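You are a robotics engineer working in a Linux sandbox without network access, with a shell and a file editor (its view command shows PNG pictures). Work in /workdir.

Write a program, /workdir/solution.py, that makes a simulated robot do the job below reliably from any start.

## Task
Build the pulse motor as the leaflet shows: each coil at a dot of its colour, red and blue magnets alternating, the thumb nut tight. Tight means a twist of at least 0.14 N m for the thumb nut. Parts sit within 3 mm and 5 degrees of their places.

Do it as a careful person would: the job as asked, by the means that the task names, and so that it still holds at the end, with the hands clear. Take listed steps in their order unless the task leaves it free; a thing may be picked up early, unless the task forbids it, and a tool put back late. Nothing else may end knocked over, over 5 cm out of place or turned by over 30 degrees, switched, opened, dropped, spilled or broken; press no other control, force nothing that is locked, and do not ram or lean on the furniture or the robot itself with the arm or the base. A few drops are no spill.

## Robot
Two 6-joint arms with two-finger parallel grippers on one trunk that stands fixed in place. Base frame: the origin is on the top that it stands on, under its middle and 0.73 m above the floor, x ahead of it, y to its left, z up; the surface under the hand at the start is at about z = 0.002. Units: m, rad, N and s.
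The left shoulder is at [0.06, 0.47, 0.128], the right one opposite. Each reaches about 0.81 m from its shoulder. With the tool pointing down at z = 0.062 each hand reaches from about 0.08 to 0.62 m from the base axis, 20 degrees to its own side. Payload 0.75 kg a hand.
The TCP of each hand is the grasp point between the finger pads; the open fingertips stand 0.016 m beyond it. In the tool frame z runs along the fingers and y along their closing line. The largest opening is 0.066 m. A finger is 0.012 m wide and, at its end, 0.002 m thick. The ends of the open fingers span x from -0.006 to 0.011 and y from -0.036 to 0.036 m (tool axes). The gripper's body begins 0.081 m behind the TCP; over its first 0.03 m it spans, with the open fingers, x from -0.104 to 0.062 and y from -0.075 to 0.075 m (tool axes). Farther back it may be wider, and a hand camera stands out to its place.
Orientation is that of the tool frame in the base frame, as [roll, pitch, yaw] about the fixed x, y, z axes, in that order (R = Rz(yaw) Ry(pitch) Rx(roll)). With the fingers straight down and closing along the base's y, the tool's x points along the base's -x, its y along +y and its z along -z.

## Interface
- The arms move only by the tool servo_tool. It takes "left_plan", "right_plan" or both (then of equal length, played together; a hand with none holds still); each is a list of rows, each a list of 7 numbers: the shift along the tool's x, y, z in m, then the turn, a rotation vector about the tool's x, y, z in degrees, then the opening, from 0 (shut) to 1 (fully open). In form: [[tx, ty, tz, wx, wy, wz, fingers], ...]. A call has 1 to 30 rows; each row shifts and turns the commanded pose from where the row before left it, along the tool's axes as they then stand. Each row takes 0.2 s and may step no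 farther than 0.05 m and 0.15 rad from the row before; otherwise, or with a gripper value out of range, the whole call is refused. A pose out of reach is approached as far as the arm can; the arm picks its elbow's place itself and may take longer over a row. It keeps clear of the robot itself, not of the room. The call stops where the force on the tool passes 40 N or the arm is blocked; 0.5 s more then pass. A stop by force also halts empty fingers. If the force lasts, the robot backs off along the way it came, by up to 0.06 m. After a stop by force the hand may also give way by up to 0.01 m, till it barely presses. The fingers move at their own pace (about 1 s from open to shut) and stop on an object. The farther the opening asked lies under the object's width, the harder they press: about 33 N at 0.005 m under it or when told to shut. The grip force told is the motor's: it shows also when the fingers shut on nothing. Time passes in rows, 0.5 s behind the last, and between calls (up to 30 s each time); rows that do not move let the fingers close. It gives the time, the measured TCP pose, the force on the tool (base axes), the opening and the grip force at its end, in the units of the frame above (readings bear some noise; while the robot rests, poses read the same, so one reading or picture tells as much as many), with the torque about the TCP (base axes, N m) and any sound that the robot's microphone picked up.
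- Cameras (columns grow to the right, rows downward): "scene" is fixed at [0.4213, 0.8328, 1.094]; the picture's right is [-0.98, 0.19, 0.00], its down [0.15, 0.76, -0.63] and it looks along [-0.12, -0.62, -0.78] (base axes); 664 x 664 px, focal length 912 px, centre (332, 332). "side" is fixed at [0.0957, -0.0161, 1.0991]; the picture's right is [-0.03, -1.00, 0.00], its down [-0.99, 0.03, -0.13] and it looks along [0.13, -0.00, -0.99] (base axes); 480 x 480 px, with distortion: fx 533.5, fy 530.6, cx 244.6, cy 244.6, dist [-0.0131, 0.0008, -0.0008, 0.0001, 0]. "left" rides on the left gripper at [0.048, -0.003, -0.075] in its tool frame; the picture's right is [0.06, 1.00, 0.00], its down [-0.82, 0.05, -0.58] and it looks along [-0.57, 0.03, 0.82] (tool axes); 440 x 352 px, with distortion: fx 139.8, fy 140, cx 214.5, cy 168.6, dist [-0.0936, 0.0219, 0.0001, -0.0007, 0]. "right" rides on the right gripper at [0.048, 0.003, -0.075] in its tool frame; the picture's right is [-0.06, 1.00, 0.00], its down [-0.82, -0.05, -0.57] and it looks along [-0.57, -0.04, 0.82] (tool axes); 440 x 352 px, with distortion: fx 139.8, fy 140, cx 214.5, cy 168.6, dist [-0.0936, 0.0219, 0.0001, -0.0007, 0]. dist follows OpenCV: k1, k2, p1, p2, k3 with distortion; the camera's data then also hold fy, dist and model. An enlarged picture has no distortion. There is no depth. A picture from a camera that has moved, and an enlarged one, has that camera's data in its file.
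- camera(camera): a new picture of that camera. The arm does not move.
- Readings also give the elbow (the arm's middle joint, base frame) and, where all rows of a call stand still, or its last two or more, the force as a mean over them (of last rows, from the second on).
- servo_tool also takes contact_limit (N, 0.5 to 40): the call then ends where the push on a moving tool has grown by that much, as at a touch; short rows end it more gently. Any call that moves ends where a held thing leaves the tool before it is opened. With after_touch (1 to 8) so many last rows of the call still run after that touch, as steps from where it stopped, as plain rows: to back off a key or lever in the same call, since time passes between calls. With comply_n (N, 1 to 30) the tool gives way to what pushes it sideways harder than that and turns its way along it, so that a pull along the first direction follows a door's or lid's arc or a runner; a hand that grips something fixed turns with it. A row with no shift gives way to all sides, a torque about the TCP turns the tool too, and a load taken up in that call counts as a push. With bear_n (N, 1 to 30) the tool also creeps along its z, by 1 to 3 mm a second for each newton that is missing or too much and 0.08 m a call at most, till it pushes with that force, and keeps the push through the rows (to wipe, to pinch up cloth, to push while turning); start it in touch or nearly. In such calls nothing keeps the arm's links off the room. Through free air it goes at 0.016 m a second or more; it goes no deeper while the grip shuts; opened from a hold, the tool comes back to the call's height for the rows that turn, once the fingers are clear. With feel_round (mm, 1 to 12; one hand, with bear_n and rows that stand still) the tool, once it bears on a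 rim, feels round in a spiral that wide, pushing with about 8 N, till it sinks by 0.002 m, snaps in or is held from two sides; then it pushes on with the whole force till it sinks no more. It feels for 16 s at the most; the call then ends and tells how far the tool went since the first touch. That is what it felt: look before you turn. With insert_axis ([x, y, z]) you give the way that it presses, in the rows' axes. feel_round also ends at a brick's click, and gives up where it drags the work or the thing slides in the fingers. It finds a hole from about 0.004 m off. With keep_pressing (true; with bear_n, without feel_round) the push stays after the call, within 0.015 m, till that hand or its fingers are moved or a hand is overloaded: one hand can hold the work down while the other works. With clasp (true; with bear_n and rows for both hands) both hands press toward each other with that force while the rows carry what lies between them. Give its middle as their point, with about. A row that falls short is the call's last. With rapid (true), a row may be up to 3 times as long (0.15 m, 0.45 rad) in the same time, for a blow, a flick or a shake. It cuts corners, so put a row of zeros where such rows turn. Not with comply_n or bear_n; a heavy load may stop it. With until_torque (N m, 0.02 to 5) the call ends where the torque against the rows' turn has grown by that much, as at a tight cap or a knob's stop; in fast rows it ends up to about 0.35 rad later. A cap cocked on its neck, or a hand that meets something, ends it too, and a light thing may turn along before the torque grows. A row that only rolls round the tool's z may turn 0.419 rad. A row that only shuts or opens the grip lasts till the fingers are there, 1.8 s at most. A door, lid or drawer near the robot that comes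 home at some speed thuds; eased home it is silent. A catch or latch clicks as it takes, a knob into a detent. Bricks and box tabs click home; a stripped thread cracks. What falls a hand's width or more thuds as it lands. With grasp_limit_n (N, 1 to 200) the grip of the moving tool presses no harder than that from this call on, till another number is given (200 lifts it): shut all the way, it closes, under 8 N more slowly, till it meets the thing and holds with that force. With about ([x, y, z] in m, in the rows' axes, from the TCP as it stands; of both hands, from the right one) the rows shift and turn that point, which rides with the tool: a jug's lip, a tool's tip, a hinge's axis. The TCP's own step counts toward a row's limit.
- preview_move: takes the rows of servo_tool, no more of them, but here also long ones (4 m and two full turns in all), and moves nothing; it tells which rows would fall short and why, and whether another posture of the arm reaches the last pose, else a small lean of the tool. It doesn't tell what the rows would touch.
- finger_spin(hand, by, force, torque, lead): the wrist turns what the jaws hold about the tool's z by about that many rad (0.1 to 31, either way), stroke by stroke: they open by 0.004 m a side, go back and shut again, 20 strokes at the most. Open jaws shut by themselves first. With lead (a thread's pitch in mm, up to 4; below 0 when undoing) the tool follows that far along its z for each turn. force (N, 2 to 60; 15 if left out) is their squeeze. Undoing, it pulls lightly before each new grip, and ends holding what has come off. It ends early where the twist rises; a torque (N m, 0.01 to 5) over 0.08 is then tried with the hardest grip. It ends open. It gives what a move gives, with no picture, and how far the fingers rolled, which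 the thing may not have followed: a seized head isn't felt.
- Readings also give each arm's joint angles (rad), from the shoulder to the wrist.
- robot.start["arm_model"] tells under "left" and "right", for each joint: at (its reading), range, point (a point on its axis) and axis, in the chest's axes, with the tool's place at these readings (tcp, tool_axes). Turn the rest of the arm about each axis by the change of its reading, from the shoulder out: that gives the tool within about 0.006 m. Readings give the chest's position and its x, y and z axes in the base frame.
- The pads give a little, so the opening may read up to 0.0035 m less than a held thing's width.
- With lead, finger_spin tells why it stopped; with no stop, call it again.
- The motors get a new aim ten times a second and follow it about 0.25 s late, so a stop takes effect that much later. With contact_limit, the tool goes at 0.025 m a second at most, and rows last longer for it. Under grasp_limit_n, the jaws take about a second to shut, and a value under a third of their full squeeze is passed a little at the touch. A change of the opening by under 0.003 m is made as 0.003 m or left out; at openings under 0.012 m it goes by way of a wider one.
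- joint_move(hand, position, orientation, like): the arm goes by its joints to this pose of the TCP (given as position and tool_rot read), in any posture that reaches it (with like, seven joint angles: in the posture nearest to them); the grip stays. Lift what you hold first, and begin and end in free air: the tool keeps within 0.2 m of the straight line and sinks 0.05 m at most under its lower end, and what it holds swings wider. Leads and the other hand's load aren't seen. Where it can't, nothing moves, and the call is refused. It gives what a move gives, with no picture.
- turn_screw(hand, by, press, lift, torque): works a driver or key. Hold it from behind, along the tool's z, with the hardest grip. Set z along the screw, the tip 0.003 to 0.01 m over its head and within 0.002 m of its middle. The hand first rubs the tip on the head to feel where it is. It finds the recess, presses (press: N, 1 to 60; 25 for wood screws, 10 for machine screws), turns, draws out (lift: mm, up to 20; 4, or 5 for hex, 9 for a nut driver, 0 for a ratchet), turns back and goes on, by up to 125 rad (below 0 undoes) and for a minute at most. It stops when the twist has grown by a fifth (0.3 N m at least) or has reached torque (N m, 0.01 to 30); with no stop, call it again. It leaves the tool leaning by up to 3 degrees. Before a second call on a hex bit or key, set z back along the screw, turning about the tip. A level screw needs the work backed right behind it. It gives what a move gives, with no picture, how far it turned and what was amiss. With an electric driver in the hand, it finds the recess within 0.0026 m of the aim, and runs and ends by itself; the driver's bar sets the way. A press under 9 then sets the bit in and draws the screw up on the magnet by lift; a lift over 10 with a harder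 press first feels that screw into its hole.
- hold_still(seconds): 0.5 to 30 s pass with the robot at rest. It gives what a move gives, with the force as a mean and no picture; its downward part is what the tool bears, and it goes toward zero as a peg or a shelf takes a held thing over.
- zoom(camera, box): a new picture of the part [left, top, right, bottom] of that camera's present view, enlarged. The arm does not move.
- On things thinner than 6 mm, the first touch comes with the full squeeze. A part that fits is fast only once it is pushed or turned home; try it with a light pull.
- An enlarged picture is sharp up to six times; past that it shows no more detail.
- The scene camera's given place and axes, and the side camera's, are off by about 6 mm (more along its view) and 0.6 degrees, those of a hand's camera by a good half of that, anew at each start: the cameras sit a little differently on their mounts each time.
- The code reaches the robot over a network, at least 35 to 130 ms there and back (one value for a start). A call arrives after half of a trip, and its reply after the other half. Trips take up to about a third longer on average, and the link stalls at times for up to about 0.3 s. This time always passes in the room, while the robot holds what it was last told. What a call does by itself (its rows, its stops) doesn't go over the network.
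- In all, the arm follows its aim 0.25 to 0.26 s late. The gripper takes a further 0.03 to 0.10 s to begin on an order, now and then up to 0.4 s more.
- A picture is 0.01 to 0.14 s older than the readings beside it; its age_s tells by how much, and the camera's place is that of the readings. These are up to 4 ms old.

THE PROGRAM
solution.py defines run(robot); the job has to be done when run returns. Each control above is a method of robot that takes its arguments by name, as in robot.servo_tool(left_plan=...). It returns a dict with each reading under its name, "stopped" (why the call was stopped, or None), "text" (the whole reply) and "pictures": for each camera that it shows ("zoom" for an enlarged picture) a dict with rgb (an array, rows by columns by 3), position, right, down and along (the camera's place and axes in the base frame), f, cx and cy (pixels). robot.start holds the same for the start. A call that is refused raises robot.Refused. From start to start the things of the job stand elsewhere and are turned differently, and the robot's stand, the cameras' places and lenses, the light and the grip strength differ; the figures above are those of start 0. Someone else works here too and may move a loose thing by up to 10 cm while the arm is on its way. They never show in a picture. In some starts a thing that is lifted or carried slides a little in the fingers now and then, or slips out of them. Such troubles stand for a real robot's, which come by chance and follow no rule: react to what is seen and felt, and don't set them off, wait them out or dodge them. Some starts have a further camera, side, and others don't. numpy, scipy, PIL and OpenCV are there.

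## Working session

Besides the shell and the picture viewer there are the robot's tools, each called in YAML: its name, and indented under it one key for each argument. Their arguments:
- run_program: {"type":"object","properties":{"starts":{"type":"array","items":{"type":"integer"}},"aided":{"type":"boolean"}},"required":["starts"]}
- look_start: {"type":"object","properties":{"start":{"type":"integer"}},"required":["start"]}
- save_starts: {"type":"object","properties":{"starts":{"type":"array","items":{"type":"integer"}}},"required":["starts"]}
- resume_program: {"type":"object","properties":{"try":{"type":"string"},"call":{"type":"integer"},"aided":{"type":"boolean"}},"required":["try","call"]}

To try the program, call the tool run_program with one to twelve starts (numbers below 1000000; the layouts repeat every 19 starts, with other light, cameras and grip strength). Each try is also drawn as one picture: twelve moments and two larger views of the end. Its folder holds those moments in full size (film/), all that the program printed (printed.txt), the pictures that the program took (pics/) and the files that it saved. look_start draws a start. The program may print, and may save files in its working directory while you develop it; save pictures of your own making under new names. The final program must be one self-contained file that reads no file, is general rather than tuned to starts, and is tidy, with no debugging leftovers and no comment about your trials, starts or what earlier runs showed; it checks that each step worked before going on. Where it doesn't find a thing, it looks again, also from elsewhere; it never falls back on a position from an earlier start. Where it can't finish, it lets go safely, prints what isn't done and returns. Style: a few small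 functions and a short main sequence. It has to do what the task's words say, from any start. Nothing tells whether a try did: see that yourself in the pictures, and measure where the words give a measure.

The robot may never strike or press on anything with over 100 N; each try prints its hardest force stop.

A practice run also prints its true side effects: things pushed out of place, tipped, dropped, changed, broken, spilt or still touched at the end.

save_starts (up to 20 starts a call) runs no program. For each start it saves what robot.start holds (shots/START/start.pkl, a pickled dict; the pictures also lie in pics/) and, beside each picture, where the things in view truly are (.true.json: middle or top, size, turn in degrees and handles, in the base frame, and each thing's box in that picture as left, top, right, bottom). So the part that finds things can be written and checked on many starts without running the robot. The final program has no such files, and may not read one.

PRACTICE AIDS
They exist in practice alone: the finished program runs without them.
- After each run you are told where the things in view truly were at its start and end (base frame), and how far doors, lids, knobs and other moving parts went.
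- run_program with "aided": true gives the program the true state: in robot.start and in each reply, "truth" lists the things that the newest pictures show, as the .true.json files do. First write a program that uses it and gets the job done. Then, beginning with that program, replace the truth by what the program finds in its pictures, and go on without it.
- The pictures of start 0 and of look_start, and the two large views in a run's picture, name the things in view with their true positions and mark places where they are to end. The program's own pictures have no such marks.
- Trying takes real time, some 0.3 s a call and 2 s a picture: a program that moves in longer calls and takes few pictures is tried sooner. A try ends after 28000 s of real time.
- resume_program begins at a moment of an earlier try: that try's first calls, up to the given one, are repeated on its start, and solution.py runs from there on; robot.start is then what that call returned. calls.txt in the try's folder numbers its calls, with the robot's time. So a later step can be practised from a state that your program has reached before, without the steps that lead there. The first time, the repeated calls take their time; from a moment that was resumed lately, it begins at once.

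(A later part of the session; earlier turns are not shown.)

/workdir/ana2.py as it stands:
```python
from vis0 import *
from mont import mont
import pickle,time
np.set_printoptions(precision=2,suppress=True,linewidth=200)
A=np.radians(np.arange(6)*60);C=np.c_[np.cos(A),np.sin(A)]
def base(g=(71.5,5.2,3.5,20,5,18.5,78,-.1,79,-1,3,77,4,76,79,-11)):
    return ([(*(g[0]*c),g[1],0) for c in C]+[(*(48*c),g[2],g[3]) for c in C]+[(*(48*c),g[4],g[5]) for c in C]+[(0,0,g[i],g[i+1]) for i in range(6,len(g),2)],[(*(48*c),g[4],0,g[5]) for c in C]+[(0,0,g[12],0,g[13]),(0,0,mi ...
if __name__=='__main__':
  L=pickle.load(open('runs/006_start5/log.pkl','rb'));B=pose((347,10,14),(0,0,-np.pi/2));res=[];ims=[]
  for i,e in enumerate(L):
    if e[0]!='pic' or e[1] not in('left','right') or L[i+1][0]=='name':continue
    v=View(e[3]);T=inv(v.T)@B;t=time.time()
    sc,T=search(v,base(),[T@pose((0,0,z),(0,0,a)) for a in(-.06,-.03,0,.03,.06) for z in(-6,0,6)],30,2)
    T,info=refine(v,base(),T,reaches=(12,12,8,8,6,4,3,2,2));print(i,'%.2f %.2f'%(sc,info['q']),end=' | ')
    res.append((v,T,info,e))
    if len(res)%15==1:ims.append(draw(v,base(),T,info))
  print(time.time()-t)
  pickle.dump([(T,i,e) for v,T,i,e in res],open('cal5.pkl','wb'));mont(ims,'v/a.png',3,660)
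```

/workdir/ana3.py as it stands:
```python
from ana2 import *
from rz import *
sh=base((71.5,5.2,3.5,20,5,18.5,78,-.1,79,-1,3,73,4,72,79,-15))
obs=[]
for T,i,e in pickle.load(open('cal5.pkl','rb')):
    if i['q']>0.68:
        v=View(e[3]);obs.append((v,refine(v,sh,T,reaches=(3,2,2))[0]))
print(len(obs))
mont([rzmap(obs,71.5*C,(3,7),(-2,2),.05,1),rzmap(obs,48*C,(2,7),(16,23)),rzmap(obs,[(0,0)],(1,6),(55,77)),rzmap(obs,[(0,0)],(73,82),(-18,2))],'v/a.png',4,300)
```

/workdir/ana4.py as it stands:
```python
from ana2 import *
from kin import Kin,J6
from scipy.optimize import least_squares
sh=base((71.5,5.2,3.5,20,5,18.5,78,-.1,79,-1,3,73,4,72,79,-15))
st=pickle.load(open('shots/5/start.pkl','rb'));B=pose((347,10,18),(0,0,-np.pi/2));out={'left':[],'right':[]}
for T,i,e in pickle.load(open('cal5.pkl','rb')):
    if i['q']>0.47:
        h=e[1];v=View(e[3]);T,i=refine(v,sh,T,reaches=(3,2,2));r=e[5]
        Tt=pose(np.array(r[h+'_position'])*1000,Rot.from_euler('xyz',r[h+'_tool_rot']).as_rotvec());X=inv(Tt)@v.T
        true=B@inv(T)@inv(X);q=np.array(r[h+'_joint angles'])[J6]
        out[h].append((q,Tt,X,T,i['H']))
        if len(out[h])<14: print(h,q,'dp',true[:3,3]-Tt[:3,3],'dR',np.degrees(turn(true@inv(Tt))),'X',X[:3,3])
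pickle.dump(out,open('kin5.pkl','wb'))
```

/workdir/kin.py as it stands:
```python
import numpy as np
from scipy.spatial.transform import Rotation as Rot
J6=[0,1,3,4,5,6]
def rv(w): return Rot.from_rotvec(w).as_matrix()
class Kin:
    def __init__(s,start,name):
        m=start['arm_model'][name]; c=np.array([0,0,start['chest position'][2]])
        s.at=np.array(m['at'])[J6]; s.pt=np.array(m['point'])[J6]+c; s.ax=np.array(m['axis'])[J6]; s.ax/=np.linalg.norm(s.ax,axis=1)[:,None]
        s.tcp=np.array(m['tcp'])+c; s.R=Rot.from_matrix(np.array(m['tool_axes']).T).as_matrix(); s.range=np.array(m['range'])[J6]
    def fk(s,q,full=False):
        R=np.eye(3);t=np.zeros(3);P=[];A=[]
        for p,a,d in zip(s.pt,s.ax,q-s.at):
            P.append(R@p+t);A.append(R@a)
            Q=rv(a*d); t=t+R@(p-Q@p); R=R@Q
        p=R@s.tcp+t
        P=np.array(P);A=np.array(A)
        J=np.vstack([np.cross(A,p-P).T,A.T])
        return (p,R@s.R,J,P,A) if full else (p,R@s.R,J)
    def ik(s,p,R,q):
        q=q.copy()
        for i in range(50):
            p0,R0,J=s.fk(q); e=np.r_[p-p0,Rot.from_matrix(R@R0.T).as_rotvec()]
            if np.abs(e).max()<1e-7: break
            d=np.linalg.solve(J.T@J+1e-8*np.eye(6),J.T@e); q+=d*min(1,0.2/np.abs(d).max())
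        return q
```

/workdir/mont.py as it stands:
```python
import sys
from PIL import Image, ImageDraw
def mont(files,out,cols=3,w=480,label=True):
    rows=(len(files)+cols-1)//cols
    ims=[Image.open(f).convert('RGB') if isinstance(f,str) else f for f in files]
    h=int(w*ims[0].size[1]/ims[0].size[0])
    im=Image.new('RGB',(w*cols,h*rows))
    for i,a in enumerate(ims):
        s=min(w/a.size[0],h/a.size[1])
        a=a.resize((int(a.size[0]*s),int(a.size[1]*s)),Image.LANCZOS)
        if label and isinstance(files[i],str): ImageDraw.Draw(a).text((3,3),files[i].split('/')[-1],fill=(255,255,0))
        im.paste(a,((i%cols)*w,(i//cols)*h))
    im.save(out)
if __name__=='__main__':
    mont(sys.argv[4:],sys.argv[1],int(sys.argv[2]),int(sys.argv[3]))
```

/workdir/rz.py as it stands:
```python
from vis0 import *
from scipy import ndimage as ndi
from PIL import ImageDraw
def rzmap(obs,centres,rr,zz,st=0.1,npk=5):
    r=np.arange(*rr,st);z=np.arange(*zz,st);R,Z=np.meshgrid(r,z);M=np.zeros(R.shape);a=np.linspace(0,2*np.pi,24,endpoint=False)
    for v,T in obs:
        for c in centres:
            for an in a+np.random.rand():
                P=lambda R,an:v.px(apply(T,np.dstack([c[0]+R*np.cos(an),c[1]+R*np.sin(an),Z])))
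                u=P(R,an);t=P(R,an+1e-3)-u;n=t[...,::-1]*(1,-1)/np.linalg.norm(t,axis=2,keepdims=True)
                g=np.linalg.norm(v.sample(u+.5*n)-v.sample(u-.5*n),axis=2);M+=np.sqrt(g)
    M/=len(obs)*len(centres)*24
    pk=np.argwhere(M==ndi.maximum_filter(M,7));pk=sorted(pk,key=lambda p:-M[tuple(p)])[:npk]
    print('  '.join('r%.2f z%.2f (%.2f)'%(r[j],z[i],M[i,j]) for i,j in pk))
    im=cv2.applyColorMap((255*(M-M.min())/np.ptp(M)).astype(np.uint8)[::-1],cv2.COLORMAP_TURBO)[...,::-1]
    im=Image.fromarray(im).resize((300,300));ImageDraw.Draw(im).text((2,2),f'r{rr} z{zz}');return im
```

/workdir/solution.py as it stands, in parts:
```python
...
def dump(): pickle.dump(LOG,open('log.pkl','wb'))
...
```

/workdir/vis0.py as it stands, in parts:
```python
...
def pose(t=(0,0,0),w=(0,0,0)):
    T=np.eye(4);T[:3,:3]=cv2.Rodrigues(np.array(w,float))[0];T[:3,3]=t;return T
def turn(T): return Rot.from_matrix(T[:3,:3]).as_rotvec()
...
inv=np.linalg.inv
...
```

```bash
cd /workdir; sed -i 's/^sh=.*/sh=base((71.5,5.2,3.5,21.7,5.05,19.2,78,-.1,78.9,-1.1,3.5,70.7,4.3,69,79,-14))/' ana4.py ana3.py; python3 ana4.py >/dev/null; python3 ana3.py; cat > ana5.py <<'E'
from ana2 import *
from kin import Kin,J6
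from scipy.optimize import least_squares
st=pickle.load(open('shots/5/start.pkl','rb'));out=pickle.load(open('kin5.pkl','rb'))
B=pose((347,10,18),(0,0,-np.pi/2))
for h in out:
  k=Kin(st,h)
  D=[]
  for q,Tt,X,T,H in out[h]:
    p,R,J,P,A=k.fk(q,True);J[:3]*=1000
    ms=[(0.8,(P[1]+P[2])/2+0.2*(P[2]-P[1]),1),(0.75,(P[2]+P[4])/2+0.15*(P[4]-P[2]),2),(0.8,P[4]+0.11*R[:,2]-0.01*R[:,0],5)]
    tau=np.array([sum(A[j]@np.cross(c-P[j],[0,0,-9.8*m]) for m,c,l in ms if l>=j) for j in range(6)])
    D.append((q,Tt,T,J,tau,np.linalg.inv(H)))
  X0=out[h][0][2];qm=np.mean([d[0] for d in D],0)
  print('meas sd',np.mean([np.sqrt(np.diag(d[5])) for d in D],0)*[1,1,1,57,57,57])
  for name,s2,s3 in(('offs',1e-6,1e-6),('grav',.02,1e-6),('gain',1e-6,.02),('both',.02,.02)):
    sig=np.r_[[.05]*6,[3]*3,[.01]*3,[2]*3,.002,.002,.01,[s2]*6,[s3]*6]
    def errs(x):
        o=[]
        for q,Tt,T,J,tau,Cv in D:
            d=J@(x[:6]+x[18:24]*tau+x[24:]*(q-qm));W=pose(w=d[3:])@Tt;W[:3,3]=Tt[:3,3]+d[:3]
            E=inv(B@pose(x[12:15],x[15:18]))@W@X0@pose(x[6:9],x[9:12])@T;o.append(np.r_[E[:3,3],np.degrees(turn(E))])
        return np.array(o)
    r=least_squares(lambda y:np.r_[(errs(y*sig)/[.3,.3,.3,.15,.15,.1]).ravel(),y],np.zeros(30),loss='soft_l1');x=r.x*sig
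    print(h,name,len(D),'med',1.5*np.median(np.abs(errs(x)),0),'max',np.abs(errs(x)).max(0));print('   dq',np.degrees(x[:6]),'X',x[6:9],np.degrees(x[9:12]),'B',x[12:15],np.degrees(x[15:18]),'c',np.degrees(x[18:24]),'g',x[24:]*100)
E
python3 ana5.py
```

```text
21
r5.25 z-0.10 (4.39)
r5.10 z19.40 (4.18)  r3.50 z21.90 (2.63)
r4.30 z60.00 (3.31)  r4.20 z69.80 (3.01)  r3.60 z71.20 (2.98)  r3.20 z72.00 (2.91)  r1.00 z75.60 (1.93)
r78.80 z-1.30 (2.09)  r77.80 z0.20 (2.02)  r78.80 z-11.90 (1.25)  r78.70 z-13.30 (1.24)  r77.90 z-16.90 (1.20)
meas sd [0.09 0.06 0.14 0.07 0.07 0.05]
left offs 40 med [0.23 0.12 0.19 0.16 0.12 0.05] max [0.71 0.39 0.65 0.33 0.35 0.12]
   dq [ 0.79  0.22  0.18 -0.68 -0.22 -2.85] X [2.45 0.83 2.24] [0.29 0.13 0.13] B [ 1.57  2.78 -1.46] [-0.38  0.53 -0.58] c [-0. -0. -0. -0.  0.  0.] g [-0. -0.  0.  0. -0.  0.]
left grav 40 med [0.23 0.19 0.15 0.16 0.09 0.06] max [0.57 0.42 0.64 0.33 0.34 0.12]
   dq [ 0.79  0.34  0.88 -0.7  -0.19 -2.86] X [2.5  1.35 1.4 ] [0.32 0.13 0.09] B [ 1.71  3.05 -0.44] [-0.37  0.55 -0.57] c [ 0.   -0.01 -0.22 -0.32  0.12 -0.04] g [-0.  0. -0.  0. -0.  0.]
left gain 40 med [0.25 0.16 0.21 0.16 0.11 0.05] max [0.52 0.42 0.57 0.33 0.38 0.16]
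   dq [ 0.76  0.36 -0.01 -0.68 -0.22 -2.83] X [2.49 1.2  1.69] [0.3  0.12 0.12] B [ 2.13  3.55 -0.87] [-0.35  0.5  -0.53] c [ 0. -0. -0.  0. -0.  0.] g [-0.13 -0.05  0.11  0.35  0.05  0.03]
left both 40 med [0.2  0.21 0.15 0.16 0.09 0.05] max [0.54 0.4  0.62 0.33 0.37 0.17]
   dq [ 0.8   0.67  0.54 -0.72 -0.22 -2.85] X [2.52 1.54 1.15] [0.33 0.12 0.1 ] B [ 2.18  3.34 -0.31] [-0.34  0.52 -0.57] c [ 0.   -0.04 -0.15 -0.25 -0.15  0.04] g [-0.12  0.14 -0.09  0.2  -0.22  0.04]
meas sd [0.09 0.06 0.16 0.08 0.08 0.05]
right offs 25 med [0.26 0.21 0.28 0.17 0.12 0.06] max [0.61 0.55 0.71 0.34 0.27 0.11]
   dq [-1.26  0.55 -0.39  2.87  3.82 -0.23] X [-1.12 -1.54 -0.98] [ 0.08 -0.12  0.07] B [ 0.55 -0.77 -0.9 ] [-0.51 -0.6  -0.33] c [ 0.  0. -0. -0. -0.  0.] g [-0.  0. -0.  0.  0.  0.]
right grav 25 med [0.24 0.23 0.24 0.15 0.11 0.05] max [0.67 0.42 0.42 0.33 0.28 0.1 ]
   dq [-1.25  0.55  0.96  2.88  3.82 -0.19] X [-1.28 -0.73 -2.16] [ 0.12 -0.08  0.05] B [ 0.51 -0.84  0.43] [-0.56 -0.59 -0.33] c [ 0.    0.   -0.36 -0.38  0.16  0.04] g [-0.  0. -0.  0.  0. -0.]
right gain 25 med [0.21 0.24 0.3  0.15 0.11 0.05] max [0.7  0.65 0.7  0.33 0.27 0.08]
   dq [-1.23  0.42 -0.13  2.85  3.65 -0.2 ] X [-1.18 -0.81 -1.94] [ 0.09 -0.11  0.07] B [ 0.74 -0.87  0.15] [-0.48 -0.57 -0.33] c [-0. -0. -0.  0. -0.  0.] g [ 0.01 -0.01 -0.11  0.56  0.22  0.  ]
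right both 25 med [0.22 0.27 0.19 0.15 0.12 0.05] max [0.67 0.46 0.4  0.33 0.27 0.08]
   dq [-1.23  0.41  1.36  2.85  3.67 -0.17] X [-1.39 -0.51 -2.38] [ 0.13 -0.06  0.05] B [ 0.7  -0.88  0.56] [-0.52 -0.56 -0.32] c [-0.    0.01 -0.41 -0.41  0.07  0.03] g [ 0.01 -0.39 -0.35  0.1  -0.17 -0.01]
```

```bash
cd /workdir
cat > ana6.py <<'E'
import pickle
from kin import *
np.set_printoptions(precision=1,suppress=True,linewidth=200)
L=pickle.load(open('runs/006_start5/log.pkl','rb'));st=pickle.load(open('shots/5/start.pkl','rb'))
for h in('left','right'):
    k=Kin(st,h);G=[e for e in L if e[0]=='go' and e[1]==h];D=[]
    for a,e in zip(G,G[1:]):
        q=np.array(e[4][h+'_joint angles'])[J6];qc=k.ik(e[2],e[3],q)
        qm=k.ik(np.array(e[4][h+'_position']),Rot.from_euler('xyz',e[4][h+'_tool_rot']).as_matrix(),q)
        w=Rot.from_matrix(e[3].T@a[3]).as_rotvec();qp=k.ik(e[2]+.2*(a[2]-e[2]),e[3]@rv(.2*w),q);qp2=k.ik(e[2]+.02*(a[2]-e[2]),e[3]@rv(.02*w),q)
        p,R,J,P,A=k.fk(q,True)
        D.append(np.r_[(q-qc)*1000,(qc-qp)*((qc-qp)*(qc-qp2)>0),np.linalg.norm((P[4]-P[1])[:2]),np.linalg.norm((P[4]-P[2])[:2]),(qm-q)*1000])
    D=np.array(D);print(h,D[:,14:].mean(0),D[:,14:].std(0))
    for j in range(6):
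        for s in(1,-1):
            m=D[:,6+j]*s>0.012;x=D[m,12];y=D[m,j]
            c=np.polyfit(x-.5,y,1);print(h,j,s,m.sum(),'at .5: %.1f slope %.1f sd %.1f'%(c[1],c[0],np.std(y-np.polyval(c,x-.5))),np.percentile(y,[0,25,50,75,100]))
E
python3 ana6.py
```

```text
left [-0.  -0.2  0.7 -0.2 -0.5  0.1] [0.7 1.9 3.4 0.9 1.8 1. ]
left 0 1 26 at .5: -25.6 slope -168.8 sd 13.5 [-38.6 -25.6 -21.5  -8.8  53. ]
left 0 -1 26 at .5: -27.1 slope -155.5 sd 12.1 [-40.2 -23.7 -19.2 -10.7  36.5]
left 1 1 30 at .5: -63.5 slope -60.5 sd 27.0 [-145.6  -76.   -62.3  -47.3    4.7]
left 1 -1 26 at .5: -32.5 slope 3.1 sd 19.3 [-74.3 -45.3 -34.6 -24.2  25.8]
left 2 1 30 at .5: 99.9 slope 240.8 sd 24.4 [  7.1  51.4  72.4  90.6 126. ]
left 2 -1 35 at .5: 138.4 slope 363.9 sd 45.2 [ 33.8  84.5 111.6 147.8 316.7]
left 3 1 17 at .5: -5.8 slope 3.4 sd 3.7 [-14.8  -8.8  -5.8  -3.1  -1.2]
left 3 -1 17 at .5: 5.2 slope 44.8 sd 6.8 [-10.4  -1.8   2.5   6.2  15.8]
left 4 1 37 at .5: -45.0 slope -204.1 sd 21.1 [-136.2  -46.5  -25.3  -16.9   20.3]
left 4 -1 29 at .5: -44.2 slope -245.0 sd 11.9 [-56.6 -43.5 -21.9  -5.   19. ]
left 5 1 30 at .5: 28.1 slope -227.7 sd 17.4 [ -6.5  36.1  43.8  57.7 126. ]
left 5 -1 29 at .5: 53.4 slope -146.6 sd 15.7 [  2.1  54.6  61.   66.9 112.7]
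right [-0.1 -0.2  0.4 -0.  -0.3 -0. ] [0.6 1.1 1.8 0.8 1.4 1. ]
right 0 1 25 at .5: -2.3 slope -2.4 sd 2.8 [-6.3 -3.8 -3.  -0.1  3.5]
right 0 -1 23 at .5: 2.7 slope -27.2 sd 2.7 [-0.9  3.1  4.7  7.4 11.1]
right 1 1 26 at .5: 4.5 slope -6.4 sd 5.9 [-16.5   1.8   5.3   7.4  15.3]
right 1 -1 20 at .5: 35.3 slope 91.8 sd 5.2 [ 4.6 21.5 27.  30.8 42.6]
right 2 1 24 at .5: 1.0 slope -1.4 sd 8.0 [-25.   -2.6   1.9   6.7  14.7]
right 2 -1 28 at .5: 22.5 slope 5.6 sd 13.0 [-4.8 16.  23.7 29.4 57.9]
right 3 1 21 at .5: -3.6 slope 0.7 sd 3.4 [-11.9  -5.2  -3.1  -1.1   2.5]
right 3 -1 16 at .5: 1.2 slope 3.6 sd 2.6 [-3.8 -0.1  1.   2.6  7. ]
right 4 1 29 at .5: -8.5 slope -21.5 sd 11.8 [-58.5 -11.4  -7.1  -3.7  10.4]
right 4 -1 20 at .5: -2.0 slope -18.1 sd 5.9 [-12.7  -5.   -0.8   3.3  12.8]
right 5 1 23 at .5: -10.7 slope -20.6 sd 3.3 [-15.4 -10.6  -9.3  -8.1   2.1]
right 5 -1 28 at .5: 4.3 slope 4.5 sd 3.8 [-3.9  1.3  4.1  6.6 12.2]
```

```bash
cd /workdir; cat > ana7.py <<'E'
import pickle
from kin import *
np.set_printoptions(precision=1,suppress=True,linewidth=200)
L=pickle.load(open('runs/006_start5/log.pkl','rb'));st=pickle.load(open('shots/5/start.pkl','rb'))
for h in('left','right'):
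    G=[e for e in L if e[0]=='go' and e[1]==h];last=0
    for i,e in enumerate(G):
        d=(np.array(e[4][h+'_position'])-e[2])*1000;w=np.degrees((Rot.from_euler('xyz',e[4][h+'_tool_rot'])*Rot.from_matrix(e[3]).inv()).as_rotvec())
        extra=[l for l in e[4]['text'].split('\n') if not l.startswith(('left_','right_','chest','t:','left joints','right joints'))]
        if i<7 or i%25==0 or extra:print(h,i,e[2]*1000,d,w,e[4][h+'_joint angles'][3],extra)
E
python3 ana7.py
```

```text
left 0 [400.3 104.1 194.1] [-1.6  4.7 -9.1] [0.9 1.  0.6] 1.023 []
left 1 [249.7 143.4 147.2] [ -0.2   0.6 -11.9] [ 1.5  0.8 -0.3] 1.756 []
left 2 [385.9 115.3 188.6] [ -1.9   3.2 -12.2] [1.3 0.9 0.3] 0.939 []
left 3 [169.6 -43.7 145.4] [ 6.9  8.2 -9.6] [1.5 0.3 4.4] 0.232 ['left hand out of reach, approached as far as the arm can: row 13 (row 13: joint 5 at its end (1 is at the shoulder); short by 0.011 m and 0.07 rad)']
left 4 [372.5 188.2 178.8] [ -9.5  21.6 -10.4] [1.3 1.  3.5] 1.503 []
left 5 [305.8 137.6 157.3] [-6.5 17.5 -9.1] [1.  1.1 3.9] 1.709 []
left 6 [313.  130.3 178.3] [-8.8 20.2 -8.1] [1.3 0.7 4.2] 1.627 []
left 25 [302.4  -7.  153.4] [ 4.1 20.1 -9.7] [1.5 0.7 4.3] 0.618 []
left 50 [184.8  -2.7 155.4] [ 5.7 14.4 -7.9] [1.5 0.2 4.6] 1.026 []
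left 75 [257.  27.  70.] [ 2.6 15.4 -2.8] [0.6 0.  4.3] 1.433 []
right 0 [259.6 -17.1 198. ] [ -1.9  -4.6 -13.1] [-1.4  0.6 -0.7] 1.196 []
right 1 [246.3  -7.2 177.6] [ 1.4 -4.2 -8.1] [-1.   0.3 -0.5] 1.194 []
right 2 [314.6 -51.4 197.9] [-3.3 -1.6 -8.9] [-1.3  0.7  0.6] 1.007 []
right 3 [ 314.6 -106.4  173.6] [ -1.5   1.5 -15.2] [-1.5  1.2  0.7] 1.363 []
right 4 [ 231.7 -109.7  155.5] [ -0.9   1.1 -13.4] [-1.4  0.5  0.3] 1.541 []
right 5 [ 340.9 -203.2  196.9] [-2.7 -3.  -6.8] [-0.8  0.7 -0. ] 1.492 []
right 6 [ 242.1 -130.5  152. ] [ 1.6  1.  -5.6] [-0.8  0.6  0.3] 1.684 []
right 25 [201.7  43.1 132. ] [  1.4  -0.7 -16.9] [-1.8  0.4 -0. ] 0.49 []
right 50 [ 388.2 -121.7  185. ] [ -3.8  -0.6 -14.1] [-1.2  1.3  0.6] 1.358 []
right 75 [ 253. -248.  150.] [-2.4 -1.3 -9. ] [-1.2  1.   0.5] 2.044 []
```

```bash
cd /workdir; mkdir -p src
cat > src/a_geom.py <<'E'
"""Builds the pulse motor. Lengths are in mm, angles in rad, poses are 4 x 4 matrices."""
import itertools

import cv2
import numpy as np
from numpy.linalg import inv, norm
from scipy import ndimage
from scipy.optimize import least_squares
from scipy.spatial.transform import Rotation


class Trouble(Exception):
    """A step did not work out."""


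# ---------------------------------------------------------------- poses

def pose(shift=(0, 0, 0), turn=(0, 0, 0)):
    T = np.eye(4)
    T[:3, :3], T[:3, 3] = cv2.Rodrigues(np.array(turn, float))[0], shift
    return T


def twist(T):
    """The shift and the rotation vector of a pose."""
    return np.r_[T[:3, 3], Rotation.from_matrix(T[:3, :3]).as_rotvec()]


def up(height):
    return pose((0, 0, height))


def about_y(angle):
    return pose(turn=(0, angle, 0))


def about_z(angle):
    return pose(turn=(0, 0, angle))


def apply(T, points):
    return np.asarray(points, float) @ T[:3, :3].T + T[:3, 3]


def tilt(T):
    return np.arccos(np.clip(T[2, 2], -1, 1))


def circle(count):
    angles = np.arange(count) * 2 * np.pi / count
    return np.c_[np.cos(angles), np.sin(angles)]

E
cat > src/c_vision.py <<'E'

# ---------------------------------------------------------------- measuring shapes in pictures

class View:
    """An undistorted picture together with its camera's pose."""

    def __init__(self, picture, camera):
        self.rgb, self.camera = picture["rgb"], camera
        self.f, self.centre = picture["f"], np.array([picture["cx"], picture["cy"]]) - 0.5
        self.lab = cv2.GaussianBlur(cv2.cvtColor(np.float32(self.rgb / 255), cv2.COLOR_RGB2Lab), (0, 0), 0.8)

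    def pixels(self, points):
        local = apply(inv(self.camera), points)
        return self.f * local[..., :2] / np.maximum(local[..., 2:], 1) + self.centre

    def shows(self, points):
        uv = self.pixels(points)
        return (uv > 3).all(-1) & (uv < np.array(self.rgb.shape[1::-1]) - 4).all(-1)


def sample(image, uv, border=cv2.BORDER_REPLICATE):
    return cv2.remap(image, np.float32(uv), None, cv2.INTER_LINEAR, borderMode=border)


def hidden(points, eye, drums, margin=-0.1):
    """Which of the points lie behind one of the upright cylinders."""
    result, ray = np.zeros(len(points), bool), eye - points + 1e-9
    for x, y, radius, foot, top in drums:
        ends = np.sort(np.clip((np.array([[foot], [top - 0.1]]) - points[:, 2]) / ray[:, 2], 0, 1), axis=0)
        start = points[:, :2] - (x, y)
        nearest = np.clip(-(start * ray[:, :2]).sum(1) / (ray[:, :2] ** 2).sum(1), *ends)
        result |= (ends[1] > ends[0]) & (norm(start + nearest[:, None] * ray[:, :2], axis=1) < radius + margin)
    return result


def outline(view, shape, T, step=1.5):
    """The visible edge points of a shape at pose T: in its own frame, as pixels, and their normals."""
    eye, lines, pieces = apply(inv(T), view.camera[:3, 3]), list(shape.lines), []
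    for x, y, radius, z in shape.rings:
        c, s = circle(int(18 * radius ** 0.5 / step)).T
        pieces.append(np.c_[x + radius * c, y + radius * s, z + 0 * c, -s, c, 0 * c])
    for x, y, radius, foot, top in shape.drums:
        distance = np.hypot(eye[0] - x, eye[1] - y)
        for side in (1, -1) if distance > 1.5 * radius else ():
            angle = np.arctan2(eye[1] - y, eye[0] - x) + side * np.arccos(radius / distance)
            lines.append([(x + radius * np.cos(angle), y + radius * np.sin(angle), z) for z in (foot, top)])
    for a, b in np.array(lines, float):
        along = np.linspace(a, b, 2 + int(3 * norm(b - a) ** 0.5 / step))[1:-1]
        pieces.append(np.c_[along, 0 * along + (b - a) / norm(b - a)])
    points, tangents = np.hsplit(np.vstack(pieces), 2)
    seen = ~hidden(points, eye, shape.drums)
    points, tangents = points[seen], tangents[seen]
    uv = view.pixels(apply(T, points))
    ahead = view.pixels(apply(T, points + 0.01 * tangents)) - uv
    return points, uv, ahead[:, ::-1] * (-1, 1) / (norm(ahead, axis=1, keepdims=True) + 1e-12)


def edge_field(lab):
    """Per pixel, the doubled direction of the colour gradient, of length near 1 on a clear edge."""
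    gx, gy = cv2.Sobel(lab, -1, 1, 0) / 8, cv2.Sobel(lab, -1, 0, 1) / 8
    xx, yy, xy = (gx * gx).sum(2), (gy * gy).sum(2), (gx * gy).sum(2)
    return cv2.GaussianBlur(np.dstack([xx - yy, 2 * xy]) / (xx + yy + 9)[..., None], (0, 0), 0.7)


def search(view, shape, guesses, span, step=1.0):
    """The guess and level shift of it that lay the shape best on the picture's edges."""
    depth = apply(inv(view.camera), guesses[0][:3, 3])[2]
    scale = np.clip(1.3 * depth / (view.f * step), 0.1, 1)
    field = edge_field(cv2.resize(view.lab, None, fx=scale, fy=scale, interpolation=cv2.INTER_AREA))
    grid = np.arange(-span, span + step / 2, step)
    shifts, results = np.array([(x, y, 0) for x in grid for y in grid]), []
    for T in guesses:
        points, _, normals = outline(view, shape, T, 2.5)
        uv = (view.pixels(apply(T, points) + shifts[:, None]) + 0.5) * scale - 0.5
        doubled = np.c_[normals[:, 0] ** 2 - normals[:, 1] ** 2, 2 * normals.prod(1)]
        scores = (sample(field, uv, cv2.BORDER_CONSTANT) * doubled).sum((1, 2)) / len(points)
        results.append((scores.max(), pose(shifts[scores.argmax()]) @ T))
    return max(results, key=lambda result: result[0])[1]


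def nearest_edges(view, uv, normals, reach):
    """For each pixel, the edge found along its normal and how clear that is, from 0 to 1."""
    steps = np.arange(-reach - 1.5, reach + 1.6, 0.5)
    across = uv[:, None] + steps[:, None] * normals[:, None]
    profile = sum(sample(view.lab, across + side * normals[:, None, ::-1] * (1, -1)) for side in (-1.5, 0, 1.5))
    slope, steps = norm(profile[:, 2:] - profile[:, :-2], axis=2) / 3, steps[2:-2]
    before, here, after = slope[:, :-2], slope[:, 1:-1], slope[:, 2:]
    peak = (here >= before) & (here > after) & (here > 1)
    best = np.arange(len(uv)), (peak * np.sqrt(here) * np.exp(-(steps / reach) ** 2)).argmax(1)
    before, here, after = before[best], here[best], after[best]
    offset = steps[best[1]] + 0.25 * np.clip((before - after) / (before - 2 * here + after - 1e-6), -1, 1)
    return uv + offset[:, None] * normals, peak[best] * here ** 2 / (here ** 2 + 9)


def refine(view, shape, guess, spread, reaches=(8, 6, 4, 3, 2, 2)):
    """Fits the pose to the edges, within about spread of the guess; also gives the share of edges met."""
    T, prior = guess, np.diag(1 / np.array(spread, float) ** 2)
    for reach in reaches:
        points, uv, normals = outline(view, shape, T)
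        seen = view.shows(apply(T, points))
        if seen.sum() < 25:
            return T, 0.0
        points, uv, normals = points[seen], uv[seen], normals[seen]
        edges, clear = nearest_edges(view, uv, normals, reach)
        slopes = 1e4 * np.array([((view.pixels(apply(T @ pose(e[:3], e[3:]), points)) - uv) * normals).sum(1)
                                 for e in 1e-4 * np.eye(6)])
        for _ in range(5):
            miss = ((edges - view.pixels(apply(T, points))) * normals).sum(1)
            weighted = slopes * clear / (1 + (miss / (0.35 * reach)) ** 2) ** 2
            change = np.linalg.solve(weighted @ slopes.T + prior, weighted @ miss + prior @ twist(inv(T) @ guess))
            T = T @ pose(change[:3], change[3:])
    return T, np.mean((abs(miss) < 1.2) & (clear > 0.2))

E
cat > src/d_arm.py <<'E'

# ---------------------------------------------------------------- one arm

JOINTS = [0, 1, 3, 4, 5, 6]
FINE_JOINTS = [1, 2, 3]
FULL_OPENING = 66


class Arm:
    """An arm with its camera. Its poses are the true ones: the joints' zero offsets are allowed for."""

    def __init__(self, robot, side):
        self.robot, self.side, self.sign = robot, side, 1 if side == "left" else -1
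        model, self.lens = robot.start["arm_model"][side], robot.start["pictures"][side]
        shoulder, elbow, wrist = 1000 * np.array(model["point"])[[1, 3, 5]]
        self.shoulder = shoulder + 1000 * np.array(robot.start["chest position"])
        self.lengths = norm([elbow - shoulder, wrist - elbow, 1000 * np.array(model["tcp"]) - wrist], axis=1)
        self.crook = np.arccos((elbow - shoulder)[2] / self.lengths[0]) - model["at"][1]
        self.mirror = np.array([-self.sign, 1, 1, -self.sign, 1, -self.sign])
        self.limits = np.array(model["range"])[JOINTS]
        self.offsets, self.way, self.trim = np.zeros(6), np.ones(6), np.zeros(6)
        self.opening, self.aim = FULL_OPENING, None
        self.read(robot.start)
        self.mount = inv(self.forward(self.joints)) @ camera_pose(self.lens)

    def read(self, reply):
        self.reply = reply
        self.joints = np.array(reply[self.side + "_joint angles"])[JOINTS]
        self.gap = 1000 * reply[self.side + "_finger_gap"]

    def forward(self, joints):
        a, (upper, fore, hand) = joints * self.mirror, self.lengths
        return (pose(self.shoulder) @ about_z(a[0]) @ about_y(a[1] + self.crook) @ up(upper)
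                @ about_y(a[2] - self.crook) @ up(fore) @ about_z(a[3]) @ about_y(a[4]) @ about_z(a[5]) @ up(hand))

    def inverse(self, T):
        """The joint readings at which the tool is at T; beyond reach, those of the stretched arm."""
        upper, fore, hand = self.lengths
        x, y, z = T[:3, 3] - hand * T[:3, 2] - self.shoulder
        bend = np.arccos(np.clip((x * x + y * y + z * z - upper ** 2 - fore ** 2) / (2 * upper * fore), -1, 1))
        lean = np.arctan2(np.hypot(x, y), z) - np.arctan2(fore * np.sin(bend), upper + fore * np.cos(bend))
        W = about_y(-lean - bend) @ about_z(-np.arctan2(y, x)) @ T
        return self.mirror * [np.arctan2(y, x), lean - self.crook, bend + self.crook, np.arctan2(W[1, 2], W[0, 2]),
                              tilt(W), np.arctan2(W[2, 1], -W[2, 0])] - self.offsets

    def tool(self, joints=None):
        return self.forward((self.joints if joints is None else joints) + self.offsets)

    def lag(self, joints):
        """How far friction and weight leave each joint from its aim, by the way it last turned."""
        stretch = norm((self.tool(joints)[:3, 3] - self.shoulder)[:2])
        return np.where(self.way > 0, [-5, 5, 1.5, -4, -3, -9], [5, 0.07 * stretch, 16, 3, 2, 7]) / 1000

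    def reset_aim(self):
        """Makes the commanded pose known, by an absolute move to where the arm is."""
        aim = self.forward(self.joints - self.lag(self.joints))
        self.read(self.robot.joint_move(hand=self.side, position=(aim[:3, 3] / 1000).tolist(),
                                        orientation=Rotation.from_matrix(aim[:3, :3]).as_euler("xyz").tolist(),
                                        like=self.reply[self.side + "_joint angles"]))
        self.aim = aim

    def play(self, path, **options):
        """Runs through a list of joint readings, one a row."""
        if self.aim is None:
            self.reset_aim()
        rows = []
        for before, joints in zip([self.joints] + path, path):
            self.way = np.where(abs(joints - before) > 0.001, np.sign(joints - before), self.way)
            rows.append(self.row(self.forward(joints - self.lag(joints))))
        self.send(rows, **options)

    def row(self, aim):
        step, self.aim = twist(inv(self.aim) @ aim), aim
        return np.r_[step[:3] / 1000, np.degrees(step[3:]), self.opening / FULL_OPENING].tolist()

    def send(self, rows, **options):
        for first in range(0, len(rows), 30):
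            self.read(self.robot.servo_tool(**{self.side + "_plan": rows[first:first + 30]}, **options))
            if self.reply["stopped"] or "out of reach" in self.reply["text"]:
                self.aim = None
                raise Trouble(f"the {self.side} arm stopped: {self.reply['stopped'] or 'out of reach'}")

    def line(self, goal, step=25):
        """Joint readings along the straight way to a pose."""
        start, end = self.tool(), self.inverse(goal)
        count = int(1 + max(norm(goal[:3, 3] - start[:3, 3]) / step, abs(end - self.joints).max() / 0.12,
                            norm(twist(inv(start) @ goal)[3:]) / 0.09))
        path = []
        for share in np.arange(1, count + 1) / count:
            T = self.tool(self.joints + share * (end - self.joints))
            T[:3, 3] = start[:3, 3] + share * (goal[:3, 3] - start[:3, 3])
            path.append(self.inverse(T))
        return path

    def move(self, goal, step=25):
        path = self.line(goal, step)
        self.play(path + path[-1:])

    def nudge(self, point, goal, rows=1):
        """Shifts a point of the tool to a nearby goal, by the three joints that move most finely."""
        here = apply(self.tool(), point)
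        slopes = [apply(self.tool(self.joints + 1e-4 * e), point) - here for e in np.eye(6)[FINE_JOINTS]]
        change, lag = np.zeros(6), self.lag(self.joints)
        change[FINE_JOINTS] = 1e-4 * np.linalg.solve(np.transpose(slopes), goal - here)
        self.way = np.where(abs(change) > 0.0012, np.sign(change), self.way)
        start = self.inverse(self.aim) + self.offsets + 0.85 * (lag - self.lag(self.joints))
        change *= change * self.way > 0
        self.send([self.row(self.forward(start + change * (i + 1) / rows)) for i in range(rows)])

    def settle(self, point, goal, within=0.4):
        """Nudges till a point of the tool rests at the goal; gives how far aside it is left."""
        for _ in range(10):
            miss = apply(self.tool(), point) - goal
            if norm(miss[:2]) < within and abs(miss[2]) < 1:
                break
            self.nudge(point, goal)
        return norm((apply(self.tool(), point) - goal)[:2])

    def fingers(self, opening, **options):
        self.opening = min(opening, FULL_OPENING)
        self.send([[0, 0, 0, 0, 0, 0, self.opening / FULL_OPENING]] * 2, **options)

    def look(self, points):
        """An enlarged picture, from the hand's camera, of the part of its view that holds the points."""
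        camera = self.tool() @ self.mount
        return View(zoom(self.robot, self.side, self.lens, apply(inv(camera), points)), camera)


def camera_pose(picture):
    axes = np.array([picture["right"], picture["down"], picture["along"]]).T
    return pose(1000 * np.array(picture["position"]), Rotation.from_matrix(axes).as_rotvec())


def zoom(robot, name, lens, points):
    """An enlarged picture around points that are given in the camera's frame."""
    flat = np.clip(points[:, :2] / np.maximum(points[:, 2:], 1), -1.8, 1.8)
    square, (k1, k2) = (flat ** 2).sum(1, keepdims=True), lens.get("dist", (0, 0))[:2]
    uv = lens["f"] * flat * (1 + k1 * square + k2 * square ** 2) + (lens["cx"], lens["cy"])
    size = np.array(lens["rgb"].shape[1::-1])
    low = np.clip(uv.min(0), 0, size - 30)
    box = np.r_[low, np.clip(uv.max(0), low + 30, size)]
    return robot.zoom(camera=name, box=box.round().astype(int).tolist())["pictures"]["zoom"]


def around(T, radius, foot, top):
    """Points on an upright cylinder about a pose."""
    return apply(T, [(x, y, z) for x, y in radius * circle(12) for z in (foot, top)])

E
cat > t_geo.py <<'E'
import pickle
np.set_printoptions(precision=2,suppress=True,linewidth=200)
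class Shape:
    def __init__(s,rings,drums=(),lines=()): s.rings,s.drums,s.lines=rings,drums,lines
C=circle(6)
BASE=Shape([(*(71.5*c),5.2,0) for c in C]+[(*(48*c),3.5,22) for c in C]+[(*(48*c),5.05,19.5) for c in C]+[(0,0,77.8,0),(0,0,78.9,-1.2),(0,0,3.2,72),(0,0,4.25,70)],[(*(48*c),5.05,0,19.5) for c in C]+[(0,0,4.25,0,70),(0,0,78.9,-14,-1.2)])
def DOWN(x,y,z,yaw=0,lean=0): return pose((x,y,z))@about_z(yaw)@about_y(np.pi+lean)
def run(robot):
    LOG=[]
    try: main(robot,LOG)
    finally: pickle.dump(LOG,open('log.pkl','wb'))
def main(robot,LOG):
    arms=[Arm(robot,h) for h in('left','right')]
    tr={t['name']:t for t in robot.start['truth']}
    t=tr['stator base'];B=pose((t['centre'][0]*1000,t['centre'][1]*1000,18),(0,0,np.radians(t['yaw'])))
    for a in arms:
        print(a.crook,a.lengths,a.tool()[:3,3],robot.start[a.side+'_position'],a.inverse(a.tool())-a.joints,a.mount[:3,3])
        a.move(DOWN(230,a.sign*380,170))
    for a in arms:
        d=B[:2,3]-a.shoulder[:2];az=np.arctan2(d[1],d[0]);u=d/norm(d);obs=[]
        for back,z,yaw,lean in((130,130,2.8,0),(100,110,2.2,0),(50,135,1.4,0),(20,135,0,0),(70,125,0,-.45),(150,125,0,-.8),(50,135,-1.4,0),(100,110,-2.2,0),(170,120,-2.8,-.2)):
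            a.move(DOWN(*(B[:2,3]-back*u),z,az+yaw,lean));v=a.look(around(B,95,0,30))
            T=search(v,BASE,[B@pose((0,0,z),(0,0,w)) for w in(-.06,0,.06) for z in(-6,0,6)],36,2)
            T,q=refine(v,BASE,T,(50,50,50,1,1,1),(12,12,8,8,6,4,3,2,2));print(a.side,a.joints,q,twist(inv(B)@T)*[1,1,1,57,57,57])
            LOG.append(('cal',a.side,a.joints,v.rgb,v.f,v.centre,v.camera,T,q))
            if q>.45: obs.append((a.joints,inv(v.camera)@T))
            if not hasattr(a,'m0'):a.m0=a.mount
            sig=np.r_[.02,.01,.01,.05,.05,.05,[2.5]*3,[.006]*3,1,1,1,.001,.001,.01]
            def res(y):
                x=y*sig
                return np.r_[np.ravel([twist(inv(B@pose(x[12:15],x[15:]))@a.forward(j+x[:6])@a.m0@pose(x[6:9],x[9:12])@M)/[.3,.3,.3,.003,.003,.002] for j,M in obs]),y]
            r=least_squares(res,np.zeros(18),loss='soft_l1');x=r.x*sig;a.offsets=x[:6];a.mount=a.m0@pose(x[6:9],x[9:12])
        print(np.degrees(x[:6]),a.mount[:3,3],x[12:15],r.fun[:-18].reshape(-1,6).std(0))
        rng=np.random.default_rng(1)
        for i in range(6):
            G=DOWN(*(B[:2,3]-rng.uniform(20,40)*u+rng.uniform(-5,5,2)),125,az)
            a.move(up(12)@G);a.move(G,5);e=[a.tool()[:3,3]-G[:3,3]]
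            for k in range(5): a.nudge((0,0,0),G[:3,3]);e.append(a.tool()[:3,3]-G[:3,3])
            a.nudge((0,0,0),G[:3,3]-(0,0,6),3);e.append(a.tool()[:3,3]-G[:3,3]+(0,0,6))
            print(*[x.round(1) for x in e])
        for n,t in tr.items():
            c=np.array(t['centre'])*1000;d=c[:2]-a.shoulder[:2]
            if n in('leaflet','terminal nut','white stator coil') or (n!='stator base' and c[1]*a.sign<0): continue
            az=np.arctan2(d[1],d[0]);r=t['size'][0]*500
            if n=='stator base': c[2]=80;r=12
            for yaw,lean,dist in((0,0,60),(0,-.35,65),(0,-.7,85),(.6,-.5,75),(-.6,-.5,75)):
                G=DOWN(*c,az+yaw,lean)@up(-dist+15*(n=='stator base'))
                if lean==0: a.move(DOWN(*c[:2],130,az))
                a.move(G);v=a.look(around(pose(c),r+6,-15,15));LOG.append((n,a.side,a.joints,v.rgb,v.f,v.centre,v.camera,t))
            if n=='thumb nut':
                for cam in('scene','side'):
                    p=robot.start['pictures'][cam];z=zoom(robot,cam,p,apply(inv(camera_pose(p)),around(a.tool(),90,-110,20)))
            a.move(DOWN(*c[:2],130,az))
        for yaw in(0,.8,1.6,2.4):
          if a.sign==1:
            a.move(DOWN(280,150,100,-yaw))
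            for cam in('scene','side'):
                p=robot.start['pictures'][cam];z=zoom(robot,cam,p,apply(inv(camera_pose(p)),around(a.tool(),90,-110,20)));LOG.append(('hand',z,a.tool()))
        a.move(DOWN(230,a.sign*380,170))
E
cat src/a_geom.py src/c_vision.py src/d_arm.py t_geo.py > solution.py
```

```text
(no output)
```

run_program:
  starts: [5]
  aided: true

```text
start 5: the program crashed; ended at 217 s after 159 calls; force stops 0; side effects: none; picture: runs/007_start5/film.png
truly, at the start (base frame, m): stator base middle [0.347, 0.01, 0.047], turned -90.0 degrees; yellow stator coil middle [0.201, 0.196, 0.013], turned 76.0 degrees; green stator coil middle [0.339, 0.198, 0.013], turned -44.0 degrees; white stator coil middle [0.415, 0.148, 0.013], turned 8.0 degrees; yellow stator coil middle [0.401, 0.26, 0.013], turned 84.0 degrees; green stator coil middle [0.189, 0.122, 0.011], turned -98.0 degrees; white stator coil middle [0.276, 0.141, 0.013], turned -123.0 degrees; brass spacer middle [0.12, 0.264, 0.013], turned 154.0 degrees; magnet rotor middle [0.365, -0.237, 0.016], turned -78.0 degrees; red magnet plug middle [0.217, 0.027, 0.014], turned -101.0 degrees; blue magnet plug middle [0.223, -0.069, 0.014], turned 18.0 degrees; red magnet plug middle [0.253, -0.248, 0.014], turned -159.0 degrees; blue magnet plug middle [0.328, -0.371, 0.014], turned 133.0 degrees; thrust collar middle [0.359, 0.138, 0.007], turned -120.0 degrees; thumb nut middle [0.465, 0.259, 0.011], turned 61.0 degrees; terminal nut middle [0.335, 0.38, 0.011], turned -90.0 degrees
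truly, at the end (base frame, m): stator base middle [0.347, 0.01, 0.047], turned -90.0 degrees; yellow stator coil middle [0.201, 0.196, 0.013], turned 76.0 degrees; green stator coil middle [0.339, 0.198, 0.013], turned -44.0 degrees; white stator coil middle [0.415, 0.148, 0.013], turned 8.0 degrees; yellow stator coil middle [0.401, 0.26, 0.013], turned 84.0 degrees; green stator coil middle [0.189, 0.122, 0.011], turned -98.0 degrees; white stator coil middle [0.276, 0.141, 0.013], turned -123.0 degrees; brass spacer middle [0.12, 0.264, 0.013], turned 154.0 degrees; magnet rotor middle [0.365, -0.237, 0.016], turned -78.0 degrees; red magnet plug middle [0.217, 0.027, 0.014], turned -101.0 degrees; blue magnet plug middle [0.223, -0.069, 0.014], turned 18.0 degrees; red magnet plug middle [0.253, -0.248, 0.014], turned -159.0 degrees; blue magnet plug middle [0.328, -0.371, 0.014], turned 133.0 degrees; thrust collar middle [0.359, 0.138, 0.007], turned -120.0 degrees; thumb nut middle [0.465, 0.259, 0.011], turned 61.0 degrees; voltmeter middle [0.303, 0.448, 0.014], turned -86.0 degrees
16 1.77 0.02 0.76 0.05] 0.8465286236297198 [-0.33  0.16 -0.77 -0.17 -0.11 -0.5 ]
left [ 1.   -0.2   2.35 -0.02  0.19  0.07] 0.7560679611650486 [ 3.42  0.92 -0.99 -0.1  -0.21 -0.76]
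left [ 1.    0.5   1.18  0.01  1.48 -1.35] 0.7985524728588661 [ 2.37  2.27 -0.55 -0.11  0.28 -0.71]
left [ 1.    0.33  1.51  0.01  1.3  -2.15] 0.8704268292682927 [ 3.56  1.51  0.38 -0.09  0.31 -0.68]
left [ 0.96  0.22  1.65  0.07  1.46 -2.8 ] 0.12921348314606743 [-40.8  -34.65  23.27  11.6    8.87  -2.54]
[ 1.03 -0.22  0.45 -0.68 -0.54 -2.64] [ 47.34   0.87 -71.35] [3.26 1.47 0.07] [1.08 0.69 1.04 0.64 1.01 0.35]
[ 0.2  0.5 -1.1] [-0.6  1.1 -0.5] [-1.3 -1.2 -0.2] [ 0.1  0.6 -0.2] [ 0.8 -0.5  1.9] [ 0.3 -1.5  1.4] [-0.3 -0.2 -1.8]
[-0.6 -0.1 -1.4] [-0.5  0.8 -1.3] [ 0.6 -0.2  2.9] [-0.1 -1.  -4.2] [-0.  -0.3 -0.6] [ 0.6 -0.2  1.9] [-1.1 -0.4  1.7]
[ 0.5 -1.5  4. ] [ 0.5  1.2 -1.7] [-1.  -0.2 -2.3] [0.7 0.8 0.8] [0.5 1.2 0.3] [-0.5  0.2 -1.1] [ 0.2 -0.2  1.3]
[ 0.4 -0.5  1.1] [0.  0.1 0.1] [-0.2  0.4  0.5] [ 1.3 -1.   0.5] [-0.4  0.3  0.5] [-0.8  1.  -2.7] [ 0.1 -0.5  0.8]
[-0.4 -0.2  4.7] [-0.4  0.5 -3.8] [-1.3  0.4  0.8] [-0.7 -0.2  0.4] [-0.1 -1.1 -1.7] [0.5 0.2 1.9] [-0.8 -0.1 -2.4]
[-1.6 -1.4  4.5] [ 1.3  0.5 -0.6] [-1.  -0.2 -0.6] [-0.1 -0.2  0.2] [-0.1 -0.2  0.2] [-0.1 -0.2  0.2] [ 0.7 -0.4  0.6]
Traceback (most recent call last):
  File "solution.py", line 323, in run
    try: main(robot,LOG)
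         ~~~~^^^^^^^^^^^
  File "solution.py", line 335, in main
    a.move(DOWN(*(B[:2,3]-back*u),z,az+yaw,lean));v=a.look(around(B,95,0,30))
    ~~~~~~^^^^^^^^^^^^^^^^^^^^^^^^^^^^^^^^^^^^^^^
  File "solution.py", line 262, in move
    self.play(path + path[-1:])
    ~~~~~~~~~^^^^^^^^^^^^^^^^^^
  File "solution.py", line 235, in play
    self.send(rows, **options)
    ~~~~~~~~~^^^^^^^^^^^^^^^^^
  File "solution.py", line 243, in send
    self.read(self.robot.servo_tool(**{self.side + "_plan": rows[first:first + 30]}, **options))
              ~~~~~~~~~~~~~~~~~~~~~^^^^^^^^^^^^^^^^^^^^^^^^^^^^^^^^^^^^^^^^^^^^^^^^^^^^^^^^^^^^
Refused: row 1 steps farther than a row can; nothing moved
```

```bash
cd /workdir; d=$(ls -d runs/* | tail -1); head -20 $d/printed.txt
```

```text
0.19573331886083012 [305.91 299.97 199.75] [317.72 156.23 286.36] [0.3176, 0.1561, 0.2864] [ 0.  0. -0.  0.  0.  0.] [ 48.37  -2.   -73.6 ]
0.19591125454235364 [305.93 299.97 199.75] [ 324.06 -138.75  238.21] [0.3236, -0.1387, 0.2385] [ 0.  0.  0. -0.  0. -0.] [ 48.32   2.57 -75.2 ]
left [1.01 0.21 1.63 0.   1.3  2.8 ] 0.8189415041782729 [-4.34 15.37  2.3  -0.76 -0.08  3.19]
left [0.98 0.34 1.51 0.02 1.29 2.22] 0.8315018315018315 [ 2.51  1.33  1.15 -0.13 -0.06 -0.01]
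left [0.98 0.49 1.18 0.02 1.48 1.42] 0.7753623188405797 [ 0.38  1.   -0.9  -0.06  0.33  0.25]
left [0.98 0.63 0.94 0.02 1.58 0.03] 0.8441247002398081 [ 2.23  1.09  0.09 -0.35  0.1   0.2 ]
left [0.99 0.16 1.77 0.02 0.76 0.05] 0.8465286236297198 [-0.33  0.16 -0.77 -0.17 -0.11 -0.5 ]
left [ 1.   -0.2   2.35 -0.02  0.19  0.07] 0.7560679611650486 [ 3.42  0.92 -0.99 -0.1  -0.21 -0.76]
left [ 1.    0.5   1.18  0.01  1.48 -1.35] 0.7985524728588661 [ 2.37  2.27 -0.55 -0.11  0.28 -0.71]
left [ 1.    0.33  1.51  0.01  1.3  -2.15] 0.8704268292682927 [ 3.56  1.51  0.38 -0.09  0.31 -0.68]
left [ 0.96  0.22  1.65  0.07  1.46 -2.8 ] 0.12921348314606743 [-40.8  -34.65  23.27  11.6    8.87  -2.54]
[ 1.03 -0.22  0.45 -0.68 -0.54 -2.64] [ 47.34   0.87 -71.35] [3.26 1.47 0.07] [1.08 0.69 1.04 0.64 1.01 0.35]
[ 0.2  0.5 -1.1] [-0.6  1.1 -0.5] [-1.3 -1.2 -0.2] [ 0.1  0.6 -0.2] [ 0.8 -0.5  1.9] [ 0.3 -1.5  1.4] [-0.3 -0.2 -1.8]
[-0.6 -0.1 -1.4] [-0.5  0.8 -1.3] [ 0.6 -0.2  2.9] [-0.1 -1.  -4.2] [-0.  -0.3 -0.6] [ 0.6 -0.2  1.9] [-1.1 -0.4  1.7]
[ 0.5 -1.5  4. ] [ 0.5  1.2 -1.7] [-1.  -0.2 -2.3] [0.7 0.8 0.8] [0.5 1.2 0.3] [-0.5  0.2 -1.1] [ 0.2 -0.2  1.3]
[ 0.4 -0.5  1.1] [0.  0.1 0.1] [-0.2  0.4  0.5] [ 1.3 -1.   0.5] [-0.4  0.3  0.5] [-0.8  1.  -2.7] [ 0.1 -0.5  0.8]
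[-0.4 -0.2  4.7] [-0.4  0.5 -3.8] [-1.3  0.4  0.8] [-0.7 -0.2  0.4] [-0.1 -1.1 -1.7] [0.5 0.2 1.9] [-0.8 -0.1 -2.4]
[-1.6 -1.4  4.5] [ 1.3  0.5 -0.6] [-1.  -0.2 -0.6] [-0.1 -0.2  0.2] [-0.1 -0.2  0.2] [-0.1 -0.2  0.2] [ 0.7 -0.4  0.6]
Traceback (most recent call last):
```

```bash
cd /workdir; python3 -c "
import pickle
from mont import *
L=pickle.load(open('runs/007_start5/log.pkl','rb'))
E=[e for e in L if e[0] not in('cal','hand')]
mont([Image.fromarray(e[3]) for e in E[2::5]]+[Image.fromarray(E[0][3])]+[Image.fromarray(E[1][3])],'v/a.png',4,440)
mont([Image.fromarray(e[1]['rgb']) for e in L if e[0]=='hand'][0::2],'v/b.png',4,480)
"
```

```text
(no output)
```

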